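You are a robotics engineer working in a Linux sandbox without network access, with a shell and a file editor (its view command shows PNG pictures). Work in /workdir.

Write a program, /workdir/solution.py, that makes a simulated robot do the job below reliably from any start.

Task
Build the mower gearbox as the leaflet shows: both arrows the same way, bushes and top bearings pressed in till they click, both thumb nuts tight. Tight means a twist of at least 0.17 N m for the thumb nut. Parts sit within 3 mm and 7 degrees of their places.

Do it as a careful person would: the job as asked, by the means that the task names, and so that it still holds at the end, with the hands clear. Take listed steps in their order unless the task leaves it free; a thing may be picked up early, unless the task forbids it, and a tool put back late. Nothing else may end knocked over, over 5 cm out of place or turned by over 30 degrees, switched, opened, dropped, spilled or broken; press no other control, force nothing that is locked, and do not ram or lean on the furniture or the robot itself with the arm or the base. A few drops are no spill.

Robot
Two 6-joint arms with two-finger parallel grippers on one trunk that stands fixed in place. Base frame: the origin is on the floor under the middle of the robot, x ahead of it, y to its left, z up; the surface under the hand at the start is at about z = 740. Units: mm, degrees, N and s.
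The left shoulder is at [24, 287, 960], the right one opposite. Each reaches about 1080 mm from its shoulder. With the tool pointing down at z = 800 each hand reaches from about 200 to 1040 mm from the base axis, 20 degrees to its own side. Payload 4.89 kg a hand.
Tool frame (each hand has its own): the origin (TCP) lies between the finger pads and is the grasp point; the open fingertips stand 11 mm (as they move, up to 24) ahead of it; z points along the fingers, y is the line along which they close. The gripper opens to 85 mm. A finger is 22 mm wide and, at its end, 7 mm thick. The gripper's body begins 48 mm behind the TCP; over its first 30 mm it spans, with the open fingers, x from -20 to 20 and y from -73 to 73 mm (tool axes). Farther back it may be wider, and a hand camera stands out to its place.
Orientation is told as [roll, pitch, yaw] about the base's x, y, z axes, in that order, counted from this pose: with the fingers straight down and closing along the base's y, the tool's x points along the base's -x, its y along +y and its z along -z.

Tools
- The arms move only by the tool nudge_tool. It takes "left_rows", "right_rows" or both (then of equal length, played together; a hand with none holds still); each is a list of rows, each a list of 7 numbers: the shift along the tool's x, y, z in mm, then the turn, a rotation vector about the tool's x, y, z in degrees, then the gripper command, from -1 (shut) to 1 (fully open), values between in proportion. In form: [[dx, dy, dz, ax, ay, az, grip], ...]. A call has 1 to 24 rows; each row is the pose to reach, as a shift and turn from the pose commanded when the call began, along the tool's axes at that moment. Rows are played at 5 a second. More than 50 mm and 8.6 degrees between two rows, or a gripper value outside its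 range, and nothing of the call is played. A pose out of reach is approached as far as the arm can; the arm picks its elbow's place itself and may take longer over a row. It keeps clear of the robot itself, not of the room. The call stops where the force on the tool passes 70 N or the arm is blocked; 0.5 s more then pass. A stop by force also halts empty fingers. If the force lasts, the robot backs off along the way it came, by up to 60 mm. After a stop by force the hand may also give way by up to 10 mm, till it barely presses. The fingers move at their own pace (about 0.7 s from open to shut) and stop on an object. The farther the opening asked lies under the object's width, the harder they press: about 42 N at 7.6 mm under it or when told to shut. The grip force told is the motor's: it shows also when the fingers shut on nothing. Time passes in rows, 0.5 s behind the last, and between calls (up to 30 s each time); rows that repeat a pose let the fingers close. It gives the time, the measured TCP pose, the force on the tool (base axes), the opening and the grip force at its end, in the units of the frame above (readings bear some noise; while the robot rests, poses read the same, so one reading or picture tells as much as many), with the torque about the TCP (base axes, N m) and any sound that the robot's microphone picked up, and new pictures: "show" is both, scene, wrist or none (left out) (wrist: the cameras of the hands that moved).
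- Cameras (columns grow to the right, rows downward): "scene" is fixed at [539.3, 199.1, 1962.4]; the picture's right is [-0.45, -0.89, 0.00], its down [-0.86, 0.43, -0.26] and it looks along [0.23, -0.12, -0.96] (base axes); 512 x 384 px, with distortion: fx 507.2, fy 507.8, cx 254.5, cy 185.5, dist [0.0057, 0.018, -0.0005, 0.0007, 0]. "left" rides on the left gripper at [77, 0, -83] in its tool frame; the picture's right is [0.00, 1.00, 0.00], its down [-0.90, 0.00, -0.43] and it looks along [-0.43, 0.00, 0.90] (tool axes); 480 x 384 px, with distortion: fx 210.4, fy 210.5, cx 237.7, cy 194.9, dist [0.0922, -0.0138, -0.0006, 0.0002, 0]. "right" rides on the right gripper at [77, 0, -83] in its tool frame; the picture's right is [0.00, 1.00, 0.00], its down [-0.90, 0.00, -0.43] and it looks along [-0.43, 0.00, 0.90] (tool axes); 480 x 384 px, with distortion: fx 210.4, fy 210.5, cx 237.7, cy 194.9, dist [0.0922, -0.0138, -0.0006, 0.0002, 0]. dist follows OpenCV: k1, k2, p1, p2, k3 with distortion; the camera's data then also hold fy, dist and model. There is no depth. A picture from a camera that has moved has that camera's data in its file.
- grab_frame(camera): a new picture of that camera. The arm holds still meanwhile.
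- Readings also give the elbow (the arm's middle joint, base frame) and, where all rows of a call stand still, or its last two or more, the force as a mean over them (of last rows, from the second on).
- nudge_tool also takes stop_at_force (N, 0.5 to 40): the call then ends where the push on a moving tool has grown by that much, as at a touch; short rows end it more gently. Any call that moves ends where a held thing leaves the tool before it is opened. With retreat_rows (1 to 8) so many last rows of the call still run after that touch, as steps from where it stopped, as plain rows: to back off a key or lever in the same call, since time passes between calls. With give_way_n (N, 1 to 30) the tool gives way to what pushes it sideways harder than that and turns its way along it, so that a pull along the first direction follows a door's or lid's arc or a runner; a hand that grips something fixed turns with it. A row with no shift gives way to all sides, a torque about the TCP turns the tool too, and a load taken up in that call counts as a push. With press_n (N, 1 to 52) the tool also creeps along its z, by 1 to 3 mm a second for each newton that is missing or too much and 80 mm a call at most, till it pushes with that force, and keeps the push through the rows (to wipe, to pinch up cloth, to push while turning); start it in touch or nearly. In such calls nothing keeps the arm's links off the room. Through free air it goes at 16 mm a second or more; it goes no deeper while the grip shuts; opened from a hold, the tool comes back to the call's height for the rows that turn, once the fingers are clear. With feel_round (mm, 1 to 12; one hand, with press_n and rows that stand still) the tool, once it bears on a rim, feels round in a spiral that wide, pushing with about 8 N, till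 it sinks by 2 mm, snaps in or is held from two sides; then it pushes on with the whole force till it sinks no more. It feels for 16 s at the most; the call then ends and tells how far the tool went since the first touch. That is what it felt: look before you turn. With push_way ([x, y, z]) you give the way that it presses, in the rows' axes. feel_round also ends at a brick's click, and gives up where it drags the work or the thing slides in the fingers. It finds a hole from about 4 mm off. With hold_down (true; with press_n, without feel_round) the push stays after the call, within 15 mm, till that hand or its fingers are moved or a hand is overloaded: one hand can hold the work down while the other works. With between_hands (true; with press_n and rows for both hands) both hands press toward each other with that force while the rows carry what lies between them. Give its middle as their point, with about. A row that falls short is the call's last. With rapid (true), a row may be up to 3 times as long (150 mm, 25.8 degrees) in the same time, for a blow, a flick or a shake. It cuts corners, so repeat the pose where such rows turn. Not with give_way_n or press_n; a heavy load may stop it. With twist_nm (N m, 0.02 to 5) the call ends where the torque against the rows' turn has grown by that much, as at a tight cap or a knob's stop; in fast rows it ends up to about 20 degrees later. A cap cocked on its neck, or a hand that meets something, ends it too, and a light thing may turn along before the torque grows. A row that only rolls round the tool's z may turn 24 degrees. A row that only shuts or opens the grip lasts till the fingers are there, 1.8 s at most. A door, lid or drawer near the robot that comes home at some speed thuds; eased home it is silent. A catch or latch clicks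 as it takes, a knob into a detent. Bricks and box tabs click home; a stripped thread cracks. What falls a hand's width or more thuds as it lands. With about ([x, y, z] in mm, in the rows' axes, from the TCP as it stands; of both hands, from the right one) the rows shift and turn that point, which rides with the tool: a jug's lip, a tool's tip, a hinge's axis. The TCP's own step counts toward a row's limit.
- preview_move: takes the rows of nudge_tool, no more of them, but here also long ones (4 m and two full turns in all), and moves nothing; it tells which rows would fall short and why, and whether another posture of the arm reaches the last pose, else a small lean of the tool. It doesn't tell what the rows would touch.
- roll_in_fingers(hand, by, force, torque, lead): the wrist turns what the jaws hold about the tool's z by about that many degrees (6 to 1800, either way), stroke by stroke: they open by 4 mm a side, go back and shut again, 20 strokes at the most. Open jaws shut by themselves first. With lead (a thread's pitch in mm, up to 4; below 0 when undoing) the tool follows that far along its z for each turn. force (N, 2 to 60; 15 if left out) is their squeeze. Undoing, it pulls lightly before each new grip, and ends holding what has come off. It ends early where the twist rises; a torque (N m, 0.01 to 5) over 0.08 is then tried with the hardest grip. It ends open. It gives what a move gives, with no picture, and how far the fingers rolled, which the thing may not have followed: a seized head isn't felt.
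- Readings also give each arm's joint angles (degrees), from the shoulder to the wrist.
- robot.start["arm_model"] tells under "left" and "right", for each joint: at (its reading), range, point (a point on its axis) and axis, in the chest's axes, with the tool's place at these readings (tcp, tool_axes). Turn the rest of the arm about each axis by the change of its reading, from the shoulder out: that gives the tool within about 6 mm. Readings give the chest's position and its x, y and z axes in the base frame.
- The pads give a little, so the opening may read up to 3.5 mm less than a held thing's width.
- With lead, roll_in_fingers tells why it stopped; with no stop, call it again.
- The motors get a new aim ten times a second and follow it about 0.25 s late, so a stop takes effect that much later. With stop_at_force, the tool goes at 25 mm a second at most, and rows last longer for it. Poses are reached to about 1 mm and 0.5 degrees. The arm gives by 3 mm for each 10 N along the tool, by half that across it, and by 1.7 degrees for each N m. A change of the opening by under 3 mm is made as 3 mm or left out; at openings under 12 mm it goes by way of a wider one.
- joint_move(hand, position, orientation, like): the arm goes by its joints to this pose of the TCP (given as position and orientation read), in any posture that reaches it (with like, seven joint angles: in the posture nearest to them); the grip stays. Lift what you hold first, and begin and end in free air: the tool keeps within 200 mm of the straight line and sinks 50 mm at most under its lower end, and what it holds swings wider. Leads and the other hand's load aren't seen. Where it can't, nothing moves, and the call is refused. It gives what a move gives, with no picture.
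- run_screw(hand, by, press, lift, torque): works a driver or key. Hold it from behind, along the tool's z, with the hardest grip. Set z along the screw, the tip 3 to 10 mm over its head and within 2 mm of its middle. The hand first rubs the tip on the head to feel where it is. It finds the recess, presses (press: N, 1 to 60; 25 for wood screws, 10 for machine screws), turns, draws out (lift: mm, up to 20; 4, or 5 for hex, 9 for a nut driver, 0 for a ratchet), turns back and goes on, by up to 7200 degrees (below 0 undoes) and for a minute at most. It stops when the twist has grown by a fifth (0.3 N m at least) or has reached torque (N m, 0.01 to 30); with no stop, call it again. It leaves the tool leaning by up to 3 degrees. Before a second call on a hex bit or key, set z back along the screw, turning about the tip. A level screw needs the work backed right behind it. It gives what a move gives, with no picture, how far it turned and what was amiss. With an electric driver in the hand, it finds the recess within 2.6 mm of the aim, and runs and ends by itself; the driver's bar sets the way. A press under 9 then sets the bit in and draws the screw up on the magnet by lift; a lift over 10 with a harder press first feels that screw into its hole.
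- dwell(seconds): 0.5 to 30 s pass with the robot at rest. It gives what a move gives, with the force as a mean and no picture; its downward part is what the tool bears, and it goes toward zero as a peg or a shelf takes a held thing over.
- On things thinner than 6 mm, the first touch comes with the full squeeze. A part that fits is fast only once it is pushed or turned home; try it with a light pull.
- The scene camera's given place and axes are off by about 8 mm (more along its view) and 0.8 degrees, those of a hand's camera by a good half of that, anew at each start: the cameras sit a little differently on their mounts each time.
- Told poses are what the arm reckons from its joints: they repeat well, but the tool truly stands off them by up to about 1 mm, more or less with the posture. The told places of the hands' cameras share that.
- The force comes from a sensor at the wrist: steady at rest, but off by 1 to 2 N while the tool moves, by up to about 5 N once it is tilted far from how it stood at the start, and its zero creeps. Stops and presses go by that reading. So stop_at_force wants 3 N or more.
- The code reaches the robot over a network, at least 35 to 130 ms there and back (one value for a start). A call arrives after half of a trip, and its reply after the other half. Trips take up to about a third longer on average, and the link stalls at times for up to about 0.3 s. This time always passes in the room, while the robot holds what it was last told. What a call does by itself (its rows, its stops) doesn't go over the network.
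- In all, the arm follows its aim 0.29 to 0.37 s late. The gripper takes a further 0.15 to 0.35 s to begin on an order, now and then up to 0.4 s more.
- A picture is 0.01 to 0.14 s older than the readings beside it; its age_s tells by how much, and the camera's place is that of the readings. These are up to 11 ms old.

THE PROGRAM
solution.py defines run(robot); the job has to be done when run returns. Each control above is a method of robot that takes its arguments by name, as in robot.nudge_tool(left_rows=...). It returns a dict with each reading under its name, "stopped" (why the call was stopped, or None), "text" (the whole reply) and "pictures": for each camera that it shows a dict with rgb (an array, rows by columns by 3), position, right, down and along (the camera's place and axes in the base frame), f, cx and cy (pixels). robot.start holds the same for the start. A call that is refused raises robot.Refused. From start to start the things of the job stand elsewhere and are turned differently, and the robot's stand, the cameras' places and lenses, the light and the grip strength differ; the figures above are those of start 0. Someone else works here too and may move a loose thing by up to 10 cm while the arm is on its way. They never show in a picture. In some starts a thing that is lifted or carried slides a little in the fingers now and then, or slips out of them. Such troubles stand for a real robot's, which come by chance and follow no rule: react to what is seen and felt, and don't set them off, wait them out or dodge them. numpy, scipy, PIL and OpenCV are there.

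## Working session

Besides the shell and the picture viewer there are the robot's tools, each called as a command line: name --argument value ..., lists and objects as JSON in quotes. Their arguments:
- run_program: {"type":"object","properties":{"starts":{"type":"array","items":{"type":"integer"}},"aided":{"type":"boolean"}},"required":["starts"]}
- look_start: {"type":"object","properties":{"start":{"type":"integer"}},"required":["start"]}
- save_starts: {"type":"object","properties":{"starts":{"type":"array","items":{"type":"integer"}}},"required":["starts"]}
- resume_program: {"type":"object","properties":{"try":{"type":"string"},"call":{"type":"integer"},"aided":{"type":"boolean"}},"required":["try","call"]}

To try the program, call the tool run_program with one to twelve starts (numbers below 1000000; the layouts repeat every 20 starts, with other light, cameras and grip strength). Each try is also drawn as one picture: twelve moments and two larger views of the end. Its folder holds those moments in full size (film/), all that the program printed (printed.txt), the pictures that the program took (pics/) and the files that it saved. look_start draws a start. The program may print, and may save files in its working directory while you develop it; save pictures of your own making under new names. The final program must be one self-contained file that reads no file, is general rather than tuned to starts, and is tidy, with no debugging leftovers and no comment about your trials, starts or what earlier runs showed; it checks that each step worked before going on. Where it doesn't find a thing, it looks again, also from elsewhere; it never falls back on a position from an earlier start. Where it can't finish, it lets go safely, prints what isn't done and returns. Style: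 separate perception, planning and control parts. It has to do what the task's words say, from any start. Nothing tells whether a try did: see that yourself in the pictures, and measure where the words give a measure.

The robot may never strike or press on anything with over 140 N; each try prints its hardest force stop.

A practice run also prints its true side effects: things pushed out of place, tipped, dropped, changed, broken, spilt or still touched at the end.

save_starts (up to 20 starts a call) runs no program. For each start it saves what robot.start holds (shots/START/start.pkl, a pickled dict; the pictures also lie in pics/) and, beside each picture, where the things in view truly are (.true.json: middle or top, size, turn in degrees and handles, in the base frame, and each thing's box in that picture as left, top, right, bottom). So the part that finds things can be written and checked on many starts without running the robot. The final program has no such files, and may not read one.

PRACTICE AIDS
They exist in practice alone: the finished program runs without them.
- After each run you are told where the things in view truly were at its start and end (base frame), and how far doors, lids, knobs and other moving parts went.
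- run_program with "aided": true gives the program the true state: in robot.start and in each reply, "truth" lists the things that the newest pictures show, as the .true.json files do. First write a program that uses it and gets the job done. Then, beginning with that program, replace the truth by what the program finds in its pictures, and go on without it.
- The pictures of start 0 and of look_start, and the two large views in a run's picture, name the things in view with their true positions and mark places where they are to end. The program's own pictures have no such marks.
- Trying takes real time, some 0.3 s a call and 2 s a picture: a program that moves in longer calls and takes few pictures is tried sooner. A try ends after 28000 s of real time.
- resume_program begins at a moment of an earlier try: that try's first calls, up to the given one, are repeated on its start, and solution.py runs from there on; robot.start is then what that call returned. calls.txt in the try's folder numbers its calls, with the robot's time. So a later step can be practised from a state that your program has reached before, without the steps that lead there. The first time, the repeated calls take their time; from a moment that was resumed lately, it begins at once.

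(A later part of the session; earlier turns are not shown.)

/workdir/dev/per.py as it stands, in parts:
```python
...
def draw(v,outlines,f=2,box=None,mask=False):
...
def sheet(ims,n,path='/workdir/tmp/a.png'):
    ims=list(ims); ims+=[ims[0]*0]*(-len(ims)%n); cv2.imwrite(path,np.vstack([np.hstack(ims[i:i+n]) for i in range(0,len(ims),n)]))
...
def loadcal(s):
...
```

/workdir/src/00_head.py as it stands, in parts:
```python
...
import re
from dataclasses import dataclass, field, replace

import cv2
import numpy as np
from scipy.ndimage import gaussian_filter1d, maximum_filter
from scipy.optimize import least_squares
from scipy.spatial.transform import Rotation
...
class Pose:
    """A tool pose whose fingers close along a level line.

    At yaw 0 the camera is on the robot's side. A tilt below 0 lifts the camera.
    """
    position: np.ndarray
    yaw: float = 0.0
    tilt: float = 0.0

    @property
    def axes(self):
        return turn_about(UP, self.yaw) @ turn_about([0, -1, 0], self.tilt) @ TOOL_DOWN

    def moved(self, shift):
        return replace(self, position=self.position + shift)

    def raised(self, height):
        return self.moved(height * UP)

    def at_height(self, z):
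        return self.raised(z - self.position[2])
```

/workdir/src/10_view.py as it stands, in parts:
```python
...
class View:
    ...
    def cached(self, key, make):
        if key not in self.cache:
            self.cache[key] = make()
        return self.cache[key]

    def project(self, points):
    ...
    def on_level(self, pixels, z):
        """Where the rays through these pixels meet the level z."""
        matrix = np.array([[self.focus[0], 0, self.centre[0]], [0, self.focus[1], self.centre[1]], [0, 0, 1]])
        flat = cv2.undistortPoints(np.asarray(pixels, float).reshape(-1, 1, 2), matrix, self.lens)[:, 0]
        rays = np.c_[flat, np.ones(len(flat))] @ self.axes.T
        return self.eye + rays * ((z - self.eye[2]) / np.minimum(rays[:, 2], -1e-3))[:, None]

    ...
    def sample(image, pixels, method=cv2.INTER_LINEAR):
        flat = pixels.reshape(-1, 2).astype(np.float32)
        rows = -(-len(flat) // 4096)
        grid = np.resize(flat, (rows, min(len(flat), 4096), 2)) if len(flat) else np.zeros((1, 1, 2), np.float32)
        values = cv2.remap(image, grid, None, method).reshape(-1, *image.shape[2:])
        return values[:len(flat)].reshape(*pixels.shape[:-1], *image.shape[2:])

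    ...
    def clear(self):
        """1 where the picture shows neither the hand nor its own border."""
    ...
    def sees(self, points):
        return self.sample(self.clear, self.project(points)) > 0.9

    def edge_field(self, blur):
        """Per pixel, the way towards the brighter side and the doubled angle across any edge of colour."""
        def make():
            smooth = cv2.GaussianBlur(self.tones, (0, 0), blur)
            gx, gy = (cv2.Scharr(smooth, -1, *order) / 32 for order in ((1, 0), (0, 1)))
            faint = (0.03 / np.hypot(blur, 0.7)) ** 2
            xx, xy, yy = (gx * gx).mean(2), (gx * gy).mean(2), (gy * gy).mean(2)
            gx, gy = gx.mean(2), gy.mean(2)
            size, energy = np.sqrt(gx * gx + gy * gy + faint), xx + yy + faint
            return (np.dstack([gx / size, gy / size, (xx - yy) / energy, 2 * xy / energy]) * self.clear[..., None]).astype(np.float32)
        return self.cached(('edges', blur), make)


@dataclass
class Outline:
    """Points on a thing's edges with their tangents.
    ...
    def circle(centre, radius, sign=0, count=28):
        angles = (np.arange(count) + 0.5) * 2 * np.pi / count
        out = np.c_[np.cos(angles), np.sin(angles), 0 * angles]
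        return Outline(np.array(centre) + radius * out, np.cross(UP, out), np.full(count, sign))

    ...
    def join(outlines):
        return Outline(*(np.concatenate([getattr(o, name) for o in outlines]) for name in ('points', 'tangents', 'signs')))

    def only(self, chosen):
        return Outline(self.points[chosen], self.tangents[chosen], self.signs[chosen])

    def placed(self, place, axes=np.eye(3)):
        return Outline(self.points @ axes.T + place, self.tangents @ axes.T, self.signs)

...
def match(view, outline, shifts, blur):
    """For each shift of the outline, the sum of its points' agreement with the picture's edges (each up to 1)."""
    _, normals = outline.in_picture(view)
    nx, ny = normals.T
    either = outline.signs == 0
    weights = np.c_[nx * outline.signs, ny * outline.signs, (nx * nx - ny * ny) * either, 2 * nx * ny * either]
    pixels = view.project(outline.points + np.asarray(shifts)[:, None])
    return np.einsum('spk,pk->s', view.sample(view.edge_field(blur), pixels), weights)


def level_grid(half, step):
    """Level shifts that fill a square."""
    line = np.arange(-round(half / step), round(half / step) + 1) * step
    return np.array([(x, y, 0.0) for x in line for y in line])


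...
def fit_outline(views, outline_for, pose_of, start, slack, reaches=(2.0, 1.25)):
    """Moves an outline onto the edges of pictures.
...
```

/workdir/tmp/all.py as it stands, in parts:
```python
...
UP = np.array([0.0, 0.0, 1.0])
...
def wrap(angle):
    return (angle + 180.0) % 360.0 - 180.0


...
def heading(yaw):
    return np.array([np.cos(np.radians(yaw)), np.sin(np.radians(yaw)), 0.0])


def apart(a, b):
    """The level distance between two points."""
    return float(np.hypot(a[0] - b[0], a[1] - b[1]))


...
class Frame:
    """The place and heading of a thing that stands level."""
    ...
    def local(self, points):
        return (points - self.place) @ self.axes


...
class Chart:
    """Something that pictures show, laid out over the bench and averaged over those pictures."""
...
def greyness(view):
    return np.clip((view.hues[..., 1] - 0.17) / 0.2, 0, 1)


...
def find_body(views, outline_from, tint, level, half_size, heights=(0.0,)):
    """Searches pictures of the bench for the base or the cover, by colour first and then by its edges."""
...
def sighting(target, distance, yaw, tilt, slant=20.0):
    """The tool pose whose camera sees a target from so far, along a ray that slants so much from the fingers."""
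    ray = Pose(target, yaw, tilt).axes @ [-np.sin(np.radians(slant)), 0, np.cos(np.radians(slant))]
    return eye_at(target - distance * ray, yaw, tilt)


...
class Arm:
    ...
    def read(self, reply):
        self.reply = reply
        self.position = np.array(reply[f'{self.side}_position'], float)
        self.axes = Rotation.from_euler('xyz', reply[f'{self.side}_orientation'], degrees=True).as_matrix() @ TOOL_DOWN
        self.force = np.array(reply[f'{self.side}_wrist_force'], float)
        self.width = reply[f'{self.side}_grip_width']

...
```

```bash
cd /workdir; cat > src/05_kit.py <<'E'
# ----------------------------------------------------------------------------------------------
# The kit. The base's and the cover's own frames lie under their middle hole, x along the arrow.
# ----------------------------------------------------------------------------------------------

BENCH_Z = 740.0
HOLES = (43.125, 0.0, -43.125)
STUDS = (86.25, -98.25)
BODY_MIDDLE = -6.0
FLANGE_TOP, DECK_TOP, STUD_TOP = 7.0, 18.0, 87.0
COVER_SHOULDER, COVER_TOP = 44.0, 56.0
RACK_FLOOR, RACK_TOP, RACK_PITCH = 6.0, 28.0, 40.0


@dataclass(frozen=True, eq=False)
class Kind:
    """A kind of round part. Heights count from its foot as it stands on the bench."""
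    name: str
    count: int
    metal: str
    height: float
    radius: float
    bore: float
    mouth: float          # how far under the top the bore's edge lies
    grip_width: float
    grip_height: float    # where the fingertips end when they hold it
    faces: tuple          # circles on its level faces: height, radius
    rims: tuple           # visible circular edges: height, radius
    walls: tuple          # smooth cylinders: bottom, top, radius
    cores: tuple = ()     # other cylinders that hide what is behind them


BUSH = Kind('bush', 3, 'bronze', 18, 11, 5.4, 1.2, 22, 10.5, ((18, 8.2),),
            ((17.5, 11), (10, 11), (0.5, 7.5)), ((10, 17.5, 11), (0.5, 10, 7.5)))
DOWEL = Kind('dowel', 2, 'steel', 22, 6, 3.9, 0, 12, 13, (),
             ((21.1, 5.9), (0.7, 5.9)), ((0.7, 21.1, 5.9),))
SPACER = Kind('spacer', 1, 'steel', 12, 9, 5.2, 0.5, 18, 4, ((12, 7.1),),
              ((12, 8.95), (0.8, 8.95)), ((0.8, 12, 8.95),))
LARGE_GEAR = Kind('large gear', 1, 'steel', 23, 30, 5.3, 0.5, 22, 13, ((23, 8.2), (9.7, 20)),
                  ((22.2, 11.2), (9.7, 24.5)), ((9.7, 22.2, 11.2),), ((0, 9.7, 24.5),))
DOUBLE_GEAR = Kind('double gear', 1, 'brass', 32, 30, 5.35, 0.5, 22, 23.5, ((32, 8.2), (21.6, 20)),
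                   ((31.2, 11.2), (21.6, 24.6)), ((21.6, 31.2, 11.2),), ((12, 21.6, 24.6), (0, 12, 11)))
SMALL_GEAR = Kind('small gear', 1, 'steel', 20, 17, 5.4, 0.4, 22, 11.5, ((20, 8.2),),
                  ((19.3, 11.1),), ((10, 19.3, 11.1),), ((0, 10, 11),))
NUT = Kind('thumb nut', 2, 'brass', 14, 12, 4.4, 1.0, 24, 4, ((14, 8.2),),
           ((13.2, 11.9), (0.7, 11.9)), ((0.7, 13.2, 11.9),))
BEARING = Kind('top bearing', 3, 'steel', 16, 12.5, 5.5, 0, 25, 8.5, ((16, 7.4),),
               ((16, 9.3), (14.5, 12.5), (8, 12.5), (0.5, 9)), ((8, 14.5, 12.5), (0.5, 8, 9)))
PULLEY = Kind('pulley', 1, 'steel', 23, 25, 5.2, 0, 22, 15.5, ((23, 8.2), (14, 20)),
              ((23, 11), (14, 11), (14, 25), (2, 25)), ((14, 23, 11),), ((12.5, 14, 25),))
SHORT_SHAFT = Kind('short shaft', 2, 'steel', 74, 5, 0, 0, 10, 56, ((74, 2),),
                   ((74, 3.9), (72.9, 5)), ((25, 72.9, 5),))
LONG_SHAFT = Kind('long shaft', 1, 'steel', 94, 5, 0, 0, 10, 76, ((94, 2),),
                  ((94, 3.9), (92.9, 5)), ((25, 92.9, 5),))
RINGS = (BUSH, DOWEL, SPACER, LARGE_GEAR, DOUBLE_GEAR, SMALL_GEAR, NUT, BEARING, PULLEY)


E
cat > src/14_parts.py <<'E'
# ----------------------------------------------------------------------------------------------
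# Perception: the round parts
# ----------------------------------------------------------------------------------------------

HUES = {'wood': (0.0, 0.0), 'steel': (-0.2, 0.3), 'brass': (-0.06, -0.42), 'bronze': (0.18, -0.2)}


def hidden_by_tiers(points, eye, tiers):
    """Which points lie behind a stack of cylinders on the z axis."""
    ray = eye - points
    rise = np.where(np.abs(ray[:, 2]) < 1e-6, 1e-6, ray[:, 2])
    closest = -(points[:, :2] * ray[:, :2]).sum(1) / np.maximum((ray[:, :2] ** 2).sum(1), 1e-9)
    hidden = np.zeros(len(points), bool)
    for bottom, top, radius in tiers:
        ends = np.clip(np.sort([(bottom + 0.2 - points[:, 2]) / rise, (top - 0.2 - points[:, 2]) / rise], 0), 0, 1)
        nearest = points[:, :2] + np.clip(closest, *ends)[:, None] * ray[:, :2]
        hidden |= (ends[1] > ends[0]) & (np.linalg.norm(nearest, axis=1) < radius - 0.1)
    return hidden


def part_outline(kind, eye):
    """A part's edges as seen from eye, in its own frame: the origin under its middle, z along its axis."""
    def rim(z, radius, sign=0):
        return Outline.circle((0, 0, z), radius, sign, int(np.clip(3.2 * radius, 20, 48)))

    edges = [rim(z, radius) for z, radius in kind.rims]
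    off_axis, towards = np.hypot(eye[0], eye[1]), np.degrees(np.arctan2(eye[1], eye[0]))
    slant = off_axis / np.linalg.norm(eye - kind.height / 2 * UP)
    for bottom, top, radius in kind.walls:
        if off_axis > 1.5 * radius and (top - bottom) * slant > 2.5:
            for side in (-1, 1):
                foot = radius * heading(towards + side * np.degrees(np.arccos(radius / off_axis)))
                edges.append(Outline.line(foot + bottom * UP, foot + top * UP, 0, 2.0 / slant))
    outline = Outline.join(edges)
    outline = outline.only(~hidden_by_tiers(outline.points, eye, kind.walls + kind.cores))
    if kind.bore and not 0 < eye[2] < kind.height:
        outline = Outline.join([outline, rim(kind.height - kind.mouth, kind.bore, 1) if eye[2] > 0 else rim(kind.mouth, kind.bore, -1)])
    return outline


def locate_part(views, kind, guess, spread):
    """Finds an upright part within so many mm of a guess at its foot. Gives the foot and the fit."""
    for blur, step in ((2.0, 1.5), (1.0, 0.6)):
        shifts = level_grid(spread, step)
        scores = sum(match(view, part_outline(kind, view.eye - guess).placed(guess), shifts, blur) for view in views)
        guess, spread = guess + shifts[scores.argmax()], 2.4
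    fit = fit_outline(views, lambda view, _: part_outline(kind, view.eye - guess), lambda values: (np.r_[values, guess[2]], np.eye(3)),
                      guess[:2], [3, 3])
    return np.r_[fit.values, guess[2]], fit


class Overhead:
    """A picture laid out on a level, one cell to the mm, where circles on that level can be searched for."""

    def __init__(self, view, z):
        half = round(1.15 * (view.eye[2] - z))
        line = np.arange(-half, half + 1.0)
        self.points = np.stack(np.broadcast_arrays(view.eye[0] + line[:, None], view.eye[1] + line[None], z), -1)
        self.pixels = view.project(self.points)
        self.edges = edge_field(view.sample(view.tones, self.pixels), 0.8) * view.sample(view.clear, self.pixels)[..., None]

    def circles(self, radius, dark=False):
        """Per cell, how much the picture shows a circle round it (up to 1), or else a dark disc."""
        line = np.arange(-int(radius) - 2, int(radius) + 3.0)
        x, y = np.meshgrid(line, line)
        band, angle = np.exp(-0.5 * ((np.hypot(x, y) - radius) / 0.6) ** 2), np.arctan2(y, x) * (1 if dark else 2)
        kernels = [(band * wave(angle) / band.sum()).astype(np.float32) for wave in (np.cos, np.sin)]
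        return sum(cv2.filter2D(self.edges[..., k + 2 * (not dark)], -1, kernel) for k, kernel in enumerate(kernels))

    def peaks(self, scores, least):
        chosen = (scores == maximum_filter(scores, 9)) & (scores > least)
        return list(zip(scores[chosen], self.points[chosen]))


@dataclass
class Sighting:
    """How well a kind of part, standing at a place, explains the pictures."""
    kind: Kind
    foot: np.ndarray
    agreement: float
    score: float


def metal_at(views, points):
    """What the points are made of. Glints wash colours out, so the warmest picture counts."""
    hues = [np.median(view.sample(view.hues, view.project(points)), 0) for view in views]
    warmest = min(hues, key=lambda hue: hue[1])
    return min(HUES, key=lambda metal: np.linalg.norm(warmest - HUES[metal]))


def judge(views, kind, guess):
    """Tries a kind of part within 3 mm of a guess at its foot."""
    top = guess + kind.height * UP
    views = sorted((view for view in views if view.sees(top + level_grid(6, 6)).mean() > 0.7), key=lambda view: apart(view.eye, top))[:4]
    if not views:
        return Sighting(kind, guess, 0.0, -100.0)
    outlines, shifts = [part_outline(kind, view.eye - guess).placed(guess) for view in views], level_grid(3, 1.0)
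    sums = sum(match(view, outline, shifts, 0.8) for view, outline in zip(views, outlines))
    visible = sum(view.sees(outline.points).sum() for view, outline in zip(views, outlines))
    foot = guess + shifts[sums.argmax()]
    faces = [metal_at(views, Outline.circle(foot + z * UP, radius).points) == kind.metal for z, radius in kind.faces]
    return Sighting(kind, foot, sums.max() / max(visible, 1), (sums.max() - 0.42 * visible) / len(views) + sum(8 if right else -12 for right in faces))


def find_rings(views):
    """Searches pictures for upright parts by their dark bores. Gives, for each place, a sighting of every kind."""
    spots = []
    for view in views:
        level = Overhead(view, BENCH_Z + 18)
        wide = level.circles(5.3, True) + np.max([level.circles(radius) for radius in (9, 11, 12)], 0)
        narrow = level.circles(3.9, True) + np.maximum(level.circles(6.2), level.circles(12))
        spots += [(score, point, view) for score, point in level.peaks(np.maximum(wide, narrow), 1.25)]
    places, tried = [], []
    for _, point, view in sorted(spots, key=lambda spot: -spot[0]):
        if all(apart(point, other) > 8 for other in tried):
            tried.append(point)
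            tops = [view.on_level(view.project(point), BENCH_Z + kind.height - kind.mouth)[0] for kind in RINGS]
            sightings = [judge(views, kind, np.r_[top[:2], BENCH_Z]) for kind, top in zip(RINGS, tops)]
            places.append(sorted(sightings, key=lambda sighting: -sighting.score))
    found = []
    for place in sorted(places, key=lambda place: -place[0].score):
        best = place[0]
        if best.agreement > 0.52 and best.score > 8 and all(apart(best.foot, other[0].foot) > best.kind.radius + other[0].kind.radius - 3 for other in found):
            found.append(place)
    return found


def find_rack(views):
    """Searches pictures for the three shafts' tops in a row. Gives the rack's frame, x towards the long shaft."""
    def tops(kind):
        spots = []
        for view in views:
            level = Overhead(view, BENCH_Z + RACK_FLOOR + kind.height)
            grey = cv2.blur(view.sample(greyness(view), level.pixels), (5, 5))
            spots += level.peaks(np.maximum(level.circles(4), level.circles(4.8)) + 0.5 * grey, 1.0)
        return [point - kind.height * UP for _, point in sorted(spots, key=lambda spot: -spot[0])[:150]]

    rows = []
    for long, short in itertools.product(tops(LONG_SHAFT), tops(SHORT_SHAFT)):
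        steps = round(apart(long, short) / RACK_PITCH)
        if steps in (1, 2) and abs(apart(long, short) - steps * RACK_PITCH) < 3:
            row = [judge(views, kind, long + k * (short - long) / steps) for k, kind in enumerate((LONG_SHAFT, SHORT_SHAFT, SHORT_SHAFT))]
            rows.append((sum(sighting.score for sighting in row) + min(sighting.score for sighting in row), row))
    if not rows:
        return None
    score, row = max(rows, key=lambda pair: pair[0])
    if DEBUG: print('rack', len(rows), round(score), [(round(s.agreement, 2), round(s.score)) for s in row], [round(q) for q, r in sorted(rows, key=lambda p: -p[0]) if apart(r[0].foot, row[0].foot) > 10][:3])
    way = row[0].foot - row[2].foot
    return Frame(np.r_[row[1].foot[:2], BENCH_Z], np.degrees(np.arctan2(way[1], way[0])))


def find_leaflet(views, base):
    """Gives the ends of the leaflet's lower edge, the right one first, or None."""
    chart = Chart(views, greyness, BENCH_Z)
    cells = np.stack(np.broadcast_arrays(chart.XS[:, None], chart.YS[None], BENCH_Z), -1)
    on_base = (np.abs(base.local(cells)[..., :2] - [BODY_MIDDLE, 0]) < [135, 62]).all(-1)
    paper = (chart.values > 0.5) & (cells[..., 0] > 940) & (np.abs(cells[..., 1]) < 640) & ~on_base
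    count, labels, stats, _ = cv2.connectedComponentsWithStats(cv2.morphologyEx(paper.astype(np.uint8), cv2.MORPH_OPEN, np.ones((3, 3), np.uint8)))
    if count < 2 or stats[1:, cv2.CC_STAT_AREA].max() < 400:
        return None
    hull = cv2.convexHull(chart.places(labels == 1 + stats[1:, cv2.CC_STAT_AREA].argmax()).astype(np.float32))[:, 0].astype(float)
    hull = cv2.approxPolyDP(hull.astype(np.float32), 4.0, True)[:, 0].astype(float)
    left, right = max(zip(hull, np.roll(hull, -1, 0)), key=lambda edge: edge[0][1] - edge[1][1])
    return np.r_[right, BENCH_Z], np.r_[left, BENCH_Z]


E
python3 - <<'E'
s=open('/workdir/src/10_view.py').read()
a=s.index("    def edge_field(self, blur):"); b=s.index("@dataclass\nclass Outline")
s=s[:a]+'''    def edges(self, blur):
        return self.cached(('edges', blur), lambda: edge_field(self.tones, blur) * self.clear[..., None])


def edge_field(tones, blur):
    """Per pixel, the way towards the brighter side and the doubled angle across any edge of colour."""
    smooth = cv2.GaussianBlur(tones, (0, 0), blur)
    gx, gy = (cv2.Scharr(smooth, -1, *order) / 32 for order in ((1, 0), (0, 1)))
    faint = (0.03 / np.hypot(blur, 0.7)) ** 2
    xx, xy, yy = (gx * gx).mean(2), (gx * gy).mean(2), (gy * gy).mean(2)
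    gx, gy = gx.mean(2), gy.mean(2)
    size, energy = np.sqrt(gx * gx + gy * gy + faint), xx + yy + faint
    return np.dstack([gx / size, gy / size, (xx - yy) / energy, 2 * xy / energy]).astype(np.float32)


'''+s[b:]
s=s.replace("view.edge_field(blur)","view.edges(blur)")
open('/workdir/src/10_view.py','w').write(s)
E
cat > dev/f4.py <<'E'
exec(open('/workdir/dev/per.py').read())
import collections
DEBUG=1
NAMES={'bronze bush':BUSH,'hollow dowel':DOWEL,'gear spacer':SPACER,'large gear':LARGE_GEAR,'double gear':DOUBLE_GEAR,'small gear':SMALL_GEAR,'top bearing':BEARING,'belt pulley':PULLEY,'thumb nut':NUT}
for s in sys.argv[1:]:
    vs,cams,base,th=loadcal(s); t0=time.time()
    vs=[v for v in vs if v.tag=='survey']
    F=find_rings(vs); t1=time.time()
    c=collections.Counter(p[0].kind for p in F)
    bad=[(k.name,c[k]) for k in RINGS if c[k]!=k.count]
    errs=[]
    for t in th:
        if t['name'] in NAMES:
            p=min(F,key=lambda p:apart(p[0].foot,t['centre']))[0]
            errs.append(apart(p.foot,t['centre']))
            if p.kind is not NAMES[t['name']] or errs[-1]>3: print('  MISS',t['name'],t['centre'],p)
    print(s,len(F),bad,'err',round(max(errs),1),'low',[(p[0].kind.name,round(p[0].agreement,2),round(p[0].score)) for p in F[-3:]],'margin',sorted((round(p[0].score-p[1].score),p[0].kind.name,p[1].kind.name) for p in F)[:2],round(t1-t0,1))
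    r=find_rack(vs); L=[t for t in th if t['name']=='long shaft'][0]
    print('    rack err',r and round(apart(r.point(40),L['centre']),1),round(time.time()-t1,1),'leaflet',find_leaflet(vs,base))
    cv=find_body(vs,cover_outline,redness,44,(106,40)); C=[t for t in th if t['name']=='gearbox cover'][0]
    print('    cover err',cv and (round(apart(cv.point(-6),C['centre']),1),round(wrap(cv.yaw-C['yaw']-180),1)))
E
(python3 dev/f4.py 21 22 23 24 25 26 > tmp/o1 2>&1 &  python3 dev/f4.py 29 30 32 33 36 39 > tmp/o2 2>&1; wait); cat tmp/o1 tmp/o2 | sed 's/np.float64//g; s/array//g'
```

```text
21 15 [('thumb nut', 1), ('top bearing', 4)] err 0.9 low [('top bearing', (0.61), 30), ('dowel', (0.83), 26), ('dowel', (0.74), 19)] margin [(7, 'top bearing', 'thumb nut'), (17, 'small gear', 'top bearing')] 8.7
rack 107 -18 [((0.68), 22), ((0.8), 26), ((0.08), -32)] [-26, -39, -44]
    rack err 463.1 2.7 leaflet (([1070., -337.,  740.]), ([1079., -109.,  740.]))
    cover err (0.4, (-0.6))
22 15 [] err 2.0 low [('double gear', (0.55), 28), ('dowel', (0.85), 27), ('dowel', (0.83), 24)] margin [(14, 'small gear', 'dowel'), (19, 'bush', 'top bearing')] 7.5
rack 66 -22 [((0.51), 13), ((0.05), -14), ((0.17), -7)] [-61, -62, -65]
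    rack err 227.3 2.2 leaflet (([1076.,  -67.,  740.]), ([1070.,  188.,  740.]))
    cover err (0.8, (0.3))
  MISS bronze bush [668.0, -62.0, 749.0] Sighting(kind=Kind(name='top bearing', count=3, metal='steel', height=16, radius=12.5, bore=5.5, mouth=0, grip_width=25, grip_height=8.5, faces=((16, 7.4),), rims=((16, 9.3), (14.5, 12.5), (8, 12.5), (0.5, 9)), walls=((8, 14.5, 12.5), (0.5, 8, 9)), cores=()), foot=([668.38, -60.52, 740.  ]), agreement=(0.755435524986413), score=(25.065625510998643))
23 15 [('bush', 2), ('top bearing', 4)] err 1.7 low [('dowel', (0.85), 26), ('top bearing', (0.76), 25), ('dowel', (0.76), 20)] margin [(6, 'top bearing', 'bush'), (13, 'small gear', 'top bearing')] 8.2
rack 102 -24 [((0.72), 23), ((0.04), -33), ((0.59), 18)] [-50, -52, -58]
    rack err 105.7 2.9 leaflet (([1097.,  -58.,  740.]), ([1103.,   80.,  740.]))
    cover err (1.1, (-0.1))
  MISS bronze bush [665.0, 75.0, 749.0] Sighting(kind=Kind(name='top bearing', count=3, metal='steel', height=16, radius=12.5, bore=5.5, mouth=0, grip_width=25, grip_height=8.5, faces=((16, 7.4),), rims=((16, 9.3), (14.5, 12.5), (8, 12.5), (0.5, 9)), walls=((8, 14.5, 12.5), (0.5, 8, 9)), cores=()), foot=([667.28,  73.69, 740.  ]), agreement=(0.6900977768974482), score=(17.980853235616756))
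24 15 [('bush', 2), ('top bearing', 4)] err 2.6 low [('dowel', (0.82), 24), ('top bearing', (0.69), 18), ('dowel', (0.72), 18)] margin [(1, 'top bearing', 'dowel'), (15, 'small gear', 'top bearing')] 7.8
rack 74 58 [((0.55), 17), ((0.65), 18), ((0.49), 12)] [-14, -33, -55]
    rack err 1.7 2.3 leaflet (([1094.,  -67.,  740.]), ([1088.,   95.,  740.]))
    cover err (1.4, (-0.2))
  MISS bronze bush [677.0, -245.0, 749.0] Sighting(kind=Kind(name='top bearing', count=3, metal='steel', height=16, radius=12.5, bore=5.5, mouth=0, grip_width=25, grip_height=8.5, faces=((16, 7.4),), rims=((16, 9.3), (14.5, 12.5), (8, 12.5), (0.5, 9)), walls=((8, 14.5, 12.5), (0.5, 8, 9)), cores=()), foot=([ 677.57, -244.04,  740.  ]), agreement=(0.7393516017512474), score=(22.809324590885964))
25 15 [('bush', 2), ('thumb nut', 1), ('top bearing', 5)] err 2.5 low [('dowel', (0.82), 25), ('top bearing', (0.74), 23), ('dowel', (0.77), 21)] margin [(3, 'top bearing', 'bush'), (8, 'large gear', 'top bearing')] 6.8
rack 98 53 [((0.45), 9), ((0.53), 14), ((0.63), 20)] [-25, -36, -36]
    rack err 1.9 2.5 leaflet (([1067., -310.,  740.]), ([1043.,  104.,  740.]))
    cover err (0.4, (0.3))
26 16 [('dowel', 3)] err 1.8 low [('bush', (0.82), 20), ('dowel', (0.76), 20), ('dowel', (0.55), 8)] margin [(1, 'bush', 'top bearing'), (17, 'small gear', 'dowel')] 8.2
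rack 95 -28 [((0.19), -8), ((0.13), -9), ((0.24), -3)] [-32, -39, -39]
    rack err 297.2 2.7 leaflet (([1079.,  -67.,  740.]), ([1052.,  275.,  740.]))
    cover err (0.5, (0.0))
29 16 [('bush', 4)] err 1.5 low [('dowel', (0.8), 23), ('dowel', (0.8), 22), ('bush', (0.52), 18)] margin [(11, 'bush', 'dowel'), (12, 'large gear', 'small gear')] 8.0
rack 103 40 [((0.78), 35), ((0.5), -7), ((0.6), 18)] [-21, -22, -33]
    rack err 0.8 2.7 leaflet (([1073., -376.,  740.]), ([1082.,   41.,  740.]))
    cover err (0.3, (-0.3))
  MISS bronze bush [652.0, 263.0, 749.0] Sighting(kind=Kind(name='top bearing', count=3, metal='steel', height=16, radius=12.5, bore=5.5, mouth=0, grip_width=25, grip_height=8.5, faces=((16, 7.4),), rims=((16, 9.3), (14.5, 12.5), (8, 12.5), (0.5, 9)), walls=((8, 14.5, 12.5), (0.5, 8, 9)), cores=()), foot=([654.02, 262.15, 740.  ]), agreement=(0.6979372222016197), score=(18.851031664379782))
30 17 [('bush', 2), ('spacer', 2), ('small gear', 2), ('top bearing', 4)] err 2.2 low [('dowel', (0.79), 21), ('top bearing', (0.7), 19), ('spacer', (0.56), 18)] margin [(1, 'small gear', 'spacer'), (1, 'top bearing', 'bush')] 6.9
rack 62 73 [((0.66), 19), ((0.58), 18), ((0.64), 20)] [-39, -43, -47]
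    rack err 1.5 2.2 leaflet (([1079., -262.,  740.]), ([1019.,  149.,  740.]))
    cover err (1.0, (0.0))
32 16 [('dowel', 3)] err 1.6 low [('dowel', (0.82), 25), ('dowel', (0.82), 24), ('dowel', (0.6), 11)] margin [(14, 'large gear', 'pulley'), (14, 'small gear', 'top bearing')] 7.7
rack 82 41 [((0.62), 22), ((0.48), 12), ((0.36), 4)] [3, -41, -53]
    rack err 1.6 2.5 leaflet (([1070., -151.,  740.]), ([1100.,  269.,  740.]))
    cover err (0.7, (-0.2))
33 15 [] err 2.3 low [('small gear', (0.78), 30), ('dowel', (0.77), 21), ('dowel', (0.78), 21)] margin [(13, 'small gear', 'top bearing'), (15, 'large gear', 'pulley')] 8.1
rack 111 79 [((0.71), 22), ((0.56), 17), ((0.68), 24)] [-19, -26, -27]
    rack err 1.5 2.8 leaflet (([1085., -193.,  740.]), ([1040.,  221.,  740.]))
    cover err (1.3, (-0.1))
  MISS double gear [667.0, 49.0, 756.0] Sighting(kind=Kind(name='large gear', count=1, metal='steel', height=23, radius=30, bore=5.3, mouth=0.5, grip_width=22, grip_height=13, faces=((23, 8.2), (9.7, 20)), rims=((22.2, 11.2), (9.7, 24.5)), walls=((9.7, 22.2, 11.2),), cores=((0, 9.7, 24.5),)), foot=([706.99, 144.32, 740.  ]), agreement=(0.6844555349534216), score=(44.56119777496953))
36 14 [('double gear', 0)] err 103.4 low [('bush', (0.65), 27), ('dowel', (0.76), 20), ('dowel', (0.73), 18)] margin [(4, 'large gear', 'top bearing'), (16, 'small gear', 'dowel')] 7.9
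rack 81 36 [((0.55), 17), ((0.38), 6), ((0.41), 8)] [-41, -49, -59]
    rack err 1.6 2.5 leaflet (([1055., -259.,  740.]), ([1061.,  155.,  740.]))
    cover err (0.5, (0.3))
39 15 [] err 1.6 low [('dowel', (0.86), 26), ('dowel', (0.84), 25), ('thumb nut', (0.81), 20)] margin [(4, 'thumb nut', 'bush'), (15, 'large gear', 'pulley')] 6.9
rack 83 79 [((0.72), 30), ((0.57), 17), ((0.55), 16)] [-38, -46, -57]
    rack err 0.5 2.4 leaflet (([1097.,  -40.,  740.]), ([1085.,  314.,  740.]))
    cover err (0.9, (-0.4))
```

```bash
cd /workdir; cat > dev/f5.py <<'E'
exec(open('/workdir/dev/per.py').read())
ims=[]
for s,p in (('23',(668,-62,758)),('24',(665,75,758)),('25',(677,-245,758)),('30',(652,263,758)),('36',(667,49,765)),('21',(1027,171,820)),('22',(925,190,820)),('23',(938,212,820)),('26',(936,169,820))):
    vs,cams,base,th=loadcal(s); vs=[v for v in vs if v.tag=='survey']; p=np.array(p,float)
    V=sorted(vs,key=lambda v:apart(v.eye,p))[:3]
    r=30 if p[2]<800 else 90
    ims+=[cv2.resize(draw(v,[],4,(p,r),mask=True),(240,240)) for v in V]
    if p[2]<800:
        print(s,[(np.median(v.sample(v.hues,v.project(Outline.circle(p,8.2).points)),0),v.sees(p+level_grid(6,6)).mean()) for v in V])
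sheet(ims,6)
E
python3 dev/f5.py| sed 's/np.float64//g; s/array//g'
```

```text
23 [(([-0.12,  0.12], dtype=float32), (1.0)), (([ 0.06, -0.12], dtype=float32), (1.0)), (([ 0.15, -0.11], dtype=float32), (0.0))]
24 [(([ 0.03, -0.07], dtype=float32), (1.0)), (([-0.11,  0.11], dtype=float32), (1.0)), (([0., 0.], dtype=float32), (0.0))]
25 [(([-0.12,  0.12], dtype=float32), (1.0)), (([-0.07,  0.05], dtype=float32), (1.0)), (([0., 0.], dtype=float32), (0.0))]
30 [(([ 0.02, -0.14], dtype=float32), (1.0)), (([-0.27,  0.32], dtype=float32), (1.0)), (([0., 0.], dtype=float32), (0.0))]
36 [(([-0.28,  0.08], dtype=float32), (1.0)), (([ 0.  , -0.42], dtype=float32), (1.0)), (([ 0.1 , -0.67], dtype=float32), (1.0))]
```

View /workdir/tmp/a.png

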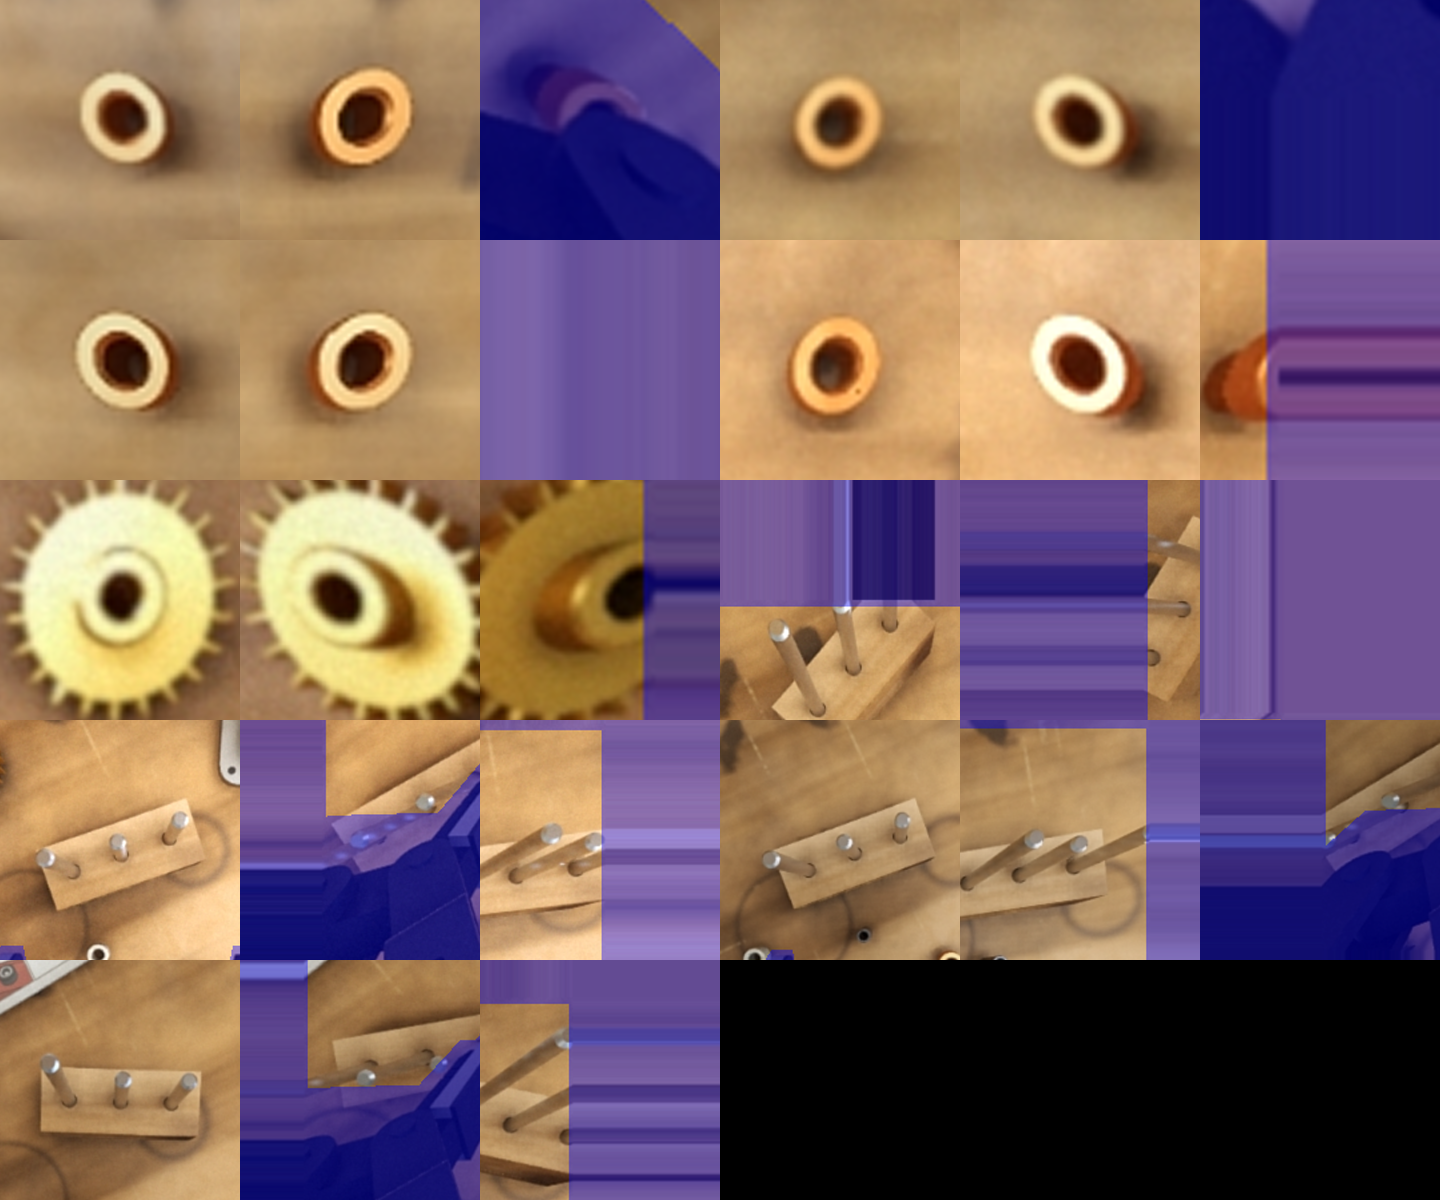

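```bash
cd /workdir; python3 - <<'E'
s=open('/workdir/src/14_parts.py').read()
s=s.replace("""HUES = {'wood': (0.0, 0.0), 'steel': (-0.2, 0.3), 'brass': (-0.06, -0.42), 'bronze': (0.18, -0.2)}
""","""HUES = {'steel': np.linspace((-0.3, 0.45), (-0.1, 0.24), 12),
        'bronze': np.linspace((0.38, -0.35), (-0.14, 0.1), 24),
        'brass': np.r_[np.linspace((0.12, -0.66), (-0.14, -0.33), 12), np.linspace((-0.14, -0.33), (-0.29, 0.08), 12)]}
""")
a=s.index("def metal_at"); b=s.index("def judge")
s=s[:a]+'''def looks_like(views, points, metal):
    """A score for the points being of this metal. Glints wash colours out, so the warmest picture counts."""
    warmest = min((np.median(view.sample(view.hues, view.project(points)), 0) for view in views), key=lambda hue: hue[1])
    return max(10 - 130 * np.linalg.norm(HUES[metal] - warmest, axis=1).min(), -16)


'''+s[b:]
s=s.replace("""    faces = [metal_at(views, Outline.circle(foot + z * UP, radius).points) == kind.metal for z, radius in kind.faces]
    return Sighting(kind, foot, sums.max() / max(visible, 1), (sums.max() - 0.42 * visible) / len(views) + sum(8 if right else -12 for right in faces))
""","""    colour = sum(looks_like(views, Outline.circle(foot + z * UP, radius).points, kind.metal) for z, radius in kind.faces)
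    return Sighting(kind, foot, sums.max() / max(visible, 1), (sums.max() - 0.42 * visible) / len(views) + colour)
""")
s=s.replace("best.agreement > 0.52 and best.score > 8","best.agreement > 0.45 and best.score > 12")
s=s.replace("""            grey = cv2.blur(view.sample(greyness(view), level.pixels), (5, 5))
            spots += level.peaks(np.maximum(level.circles(4), level.circles(4.8)) + 0.5 * grey, 1.0)
        return [point - kind.height * UP for _, point in sorted(spots, key=lambda spot: -spot[0])[:150]]
""","""            grey = view.sample(greyness(view), level.pixels)
            lone = cv2.GaussianBlur(grey, (0, 0), 2) - cv2.GaussianBlur(grey, (0, 0), 7)
            spots += level.peaks((lone + 0.5 * level.circles(4.8)) * view.sample(view.clear, level.pixels), 0.45)
        return [point - kind.height * UP for _, point in sorted(spots, key=lambda spot: -spot[0])[:200]]
""")
s=s.replace("def find_rack(views):",'''def identify(places, kinds):
    """Shares the places out among the kinds that are wanted, one for each entry. Gives the sightings that hold up."""
    if not places or not kinds:
        return []
    table = [[next(sighting for sighting in place if sighting.kind is kind) for kind in kinds] for place in places]
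    rows, columns = linear_sum_assignment([[max(sighting.score, 0) for sighting in row] for row in table], maximize=True)
    chosen = [(table[row][column], places[row][0]) for row, column in zip(rows, columns)]
    return [sighting for sighting, best in chosen if sighting.agreement > 0.45 and sighting.score > max(8, best.score - 25)]


def find_rack(views):''')
open('/workdir/src/14_parts.py','w').write(s)
s=open('/workdir/src/00_head.py').read()
s=s.replace("from scipy.optimize import least_squares","from scipy.optimize import least_squares, linear_sum_assignment")
s=s.replace("from dataclasses import dataclass, field, replace\n","from dataclasses import dataclass, field, replace\nfrom functools import cached_property\n")
s=s.replace("    @property\n    def axes(self):","    @cached_property\n    def axes(self):")
open('/workdir/src/00_head.py','w').write(s)
s=open('/workdir/dev/f4.py').read()
s=s.replace("    c=collections.Counter(p[0].kind for p in F)","    c=collections.Counter(p[0].kind for p in F); I=identify(F,[k for k in RINGS for _ in range(k.count)]); print('  ident',len(I),[(i.kind.name,round(i.score)) for i in I if not any(i is p[0] for p in F)])")
s=s.replace("t['centre'],p)","t['centre'],p.kind.name,p.foot)")
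s=s[:s.index("    cv=find_body")]
open('/workdir/dev/f4.py','w').write(s)
E
(python3 dev/f4.py 21 22 23 24 25 26 > tmp/o1 2>&1 &  python3 dev/f4.py 29 30 32 33 36 39 > tmp/o2 2>&1; wait); cat tmp/o1 tmp/o2 | sed 's/np.float64//g; s/array//g; s/leaflet.*//'
```

```text
  ident 15 [('thumb nut', 19)]
21 15 [('thumb nut', 1), ('top bearing', 4)] err 0.9 low [('dowel', (0.83), 26), ('top bearing', (0.61), 24), ('dowel', (0.74), 19)] margin [(5, 'top bearing', 'thumb nut'), (17, 'small gear', 'dowel')] 7.8
rack 393 -29 [((0.47), 12), ((0.07), -19), ((0.22), -4)] [-30, -32, -35]
    rack err 359.5 4.3 
  ident 15 []
22 15 [] err 2.0 low [('dowel', (0.85), 27), ('dowel', (0.83), 24), ('double gear', (0.55), 19)] margin [(12, 'small gear', 'dowel'), (17, 'double gear', 'thumb nut')] 6.7
rack 354 44 [((0.46), 12), ((0.44), 10), ((0.52), 12)] [-36, -56, -58]
    rack err 1.0 3.7 
  ident 15 []
23 15 [] err 1.7 low [('dowel', (0.85), 26), ('dowel', (0.76), 20), ('double gear', (0.53), 18)] margin [(13, 'small gear', 'top bearing'), (14, 'bush', 'top bearing')] 7.4
rack 268 38 [((0.47), 12), ((0.44), 9), ((0.42), 8)] [-29, -33, -36]
    rack err 0.6 4.0 
  ident 15 []
24 15 [] err 1.8 low [('double gear', (0.55), 29), ('dowel', (0.82), 24), ('dowel', (0.72), 18)] margin [(13, 'small gear', 'top bearing'), (16, 'bush', 'dowel')] 6.9
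rack 282 62 [((0.55), 18), ((0.65), 18), ((0.49), 13)] [-19, -51, -57]
    rack err 1.7 3.6 
  ident 15 [('thumb nut', 19)]
25 15 [('thumb nut', 1), ('top bearing', 4)] err 2.5 low [('dowel', (0.82), 25), ('double gear', (0.58), 23), ('dowel', (0.77), 21)] margin [(7, 'large gear', 'top bearing'), (13, 'top bearing', 'bush')] 6.4
rack 319 49 [((0.45), 11), ((0.51), 9), ((0.63), 20)] [-31, -31, -32]
    rack err 2.4 3.4 
  ident 15 []
26 15 [] err 1.8 low [('double gear', (0.59), 24), ('dowel', (0.78), 22), ('dowel', (0.76), 20)] margin [(17, 'small gear', 'top bearing'), (19, 'bush', 'top bearing')] 7.5
rack 285 42 [((0.46), 11), ((0.43), 9), ((0.53), 13)] [-30, -32, -37]
    rack err 1.8 3.3 
  ident 15 []
29 15 [] err 1.5 low [('small gear', (0.79), 30), ('dowel', (0.8), 23), ('dowel', (0.8), 22)] margin [(13, 'large gear', 'small gear'), (16, 'bush', 'top bearing')] 7.5
rack 266 50 [((0.78), 36), ((0.51), -1), ((0.59), 16)] [-15, -23, -25]
    rack err 0.6 3.7 
  ident 15 [('small gear', 28)]
  MISS small gear [726.0, 564.0, 750.0] spacer [727.24 564.35 740.  ]
30 16 [('spacer', 2)] err 2.0 low [('small gear', (0.78), 26), ('dowel', (0.79), 23), ('dowel', (0.79), 21)] margin [(1, 'spacer', 'small gear'), (5, 'small gear', 'top bearing')] 6.3
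rack 216 66 [((0.65), 19), ((0.59), 15), ((0.63), 18)] [-33, -35, -53]
    rack err 2.0 2.8 
  ident 15 []
32 15 [] err 1.6 low [('small gear', (0.77), 28), ('dowel', (0.82), 25), ('dowel', (0.82), 24)] margin [(13, 'small gear', 'top bearing'), (14, 'bush', 'dowel')] 6.8
rack 216 36 [((0.62), 17), ((0.48), 9), ((0.36), 5)] [-6, -56, -62]
    rack err 1.6 2.8 
  ident 15 []
33 15 [] err 2.3 low [('double gear', (0.57), 25), ('dowel', (0.77), 21), ('dowel', (0.78), 21)] margin [(13, 'small gear', 'top bearing'), (15, 'large gear', 'pulley')] 7.2
rack 124 73 [((0.71), 21), ((0.56), 15), ((0.68), 22)] [-41, -44, -46]
    rack err 1.5 2.2 
  ident 15 []
36 15 [] err 1.9 low [('bush', (0.69), 27), ('dowel', (0.76), 20), ('dowel', (0.73), 18)] margin [(5, 'large gear', 'top bearing'), (11, 'dowel', 'bush')] 7.0
rack 311 38 [((0.55), 17), ((0.39), 7), ((0.42), 8)] [-32, -33, -35]
    rack err 1.7 3.7 
  ident 15 []
39 15 [] err 1.6 low [('small gear', (0.77), 29), ('dowel', (0.86), 26), ('dowel', (0.84), 25)] margin [(16, 'large gear', 'pulley'), (16, 'small gear', 'top bearing')] 6.3
rack 322 68 [((0.72), 32), ((0.57), 11), ((0.55), 14)] [-46, -50, -59]
    rack err 0.5 3.5 
```

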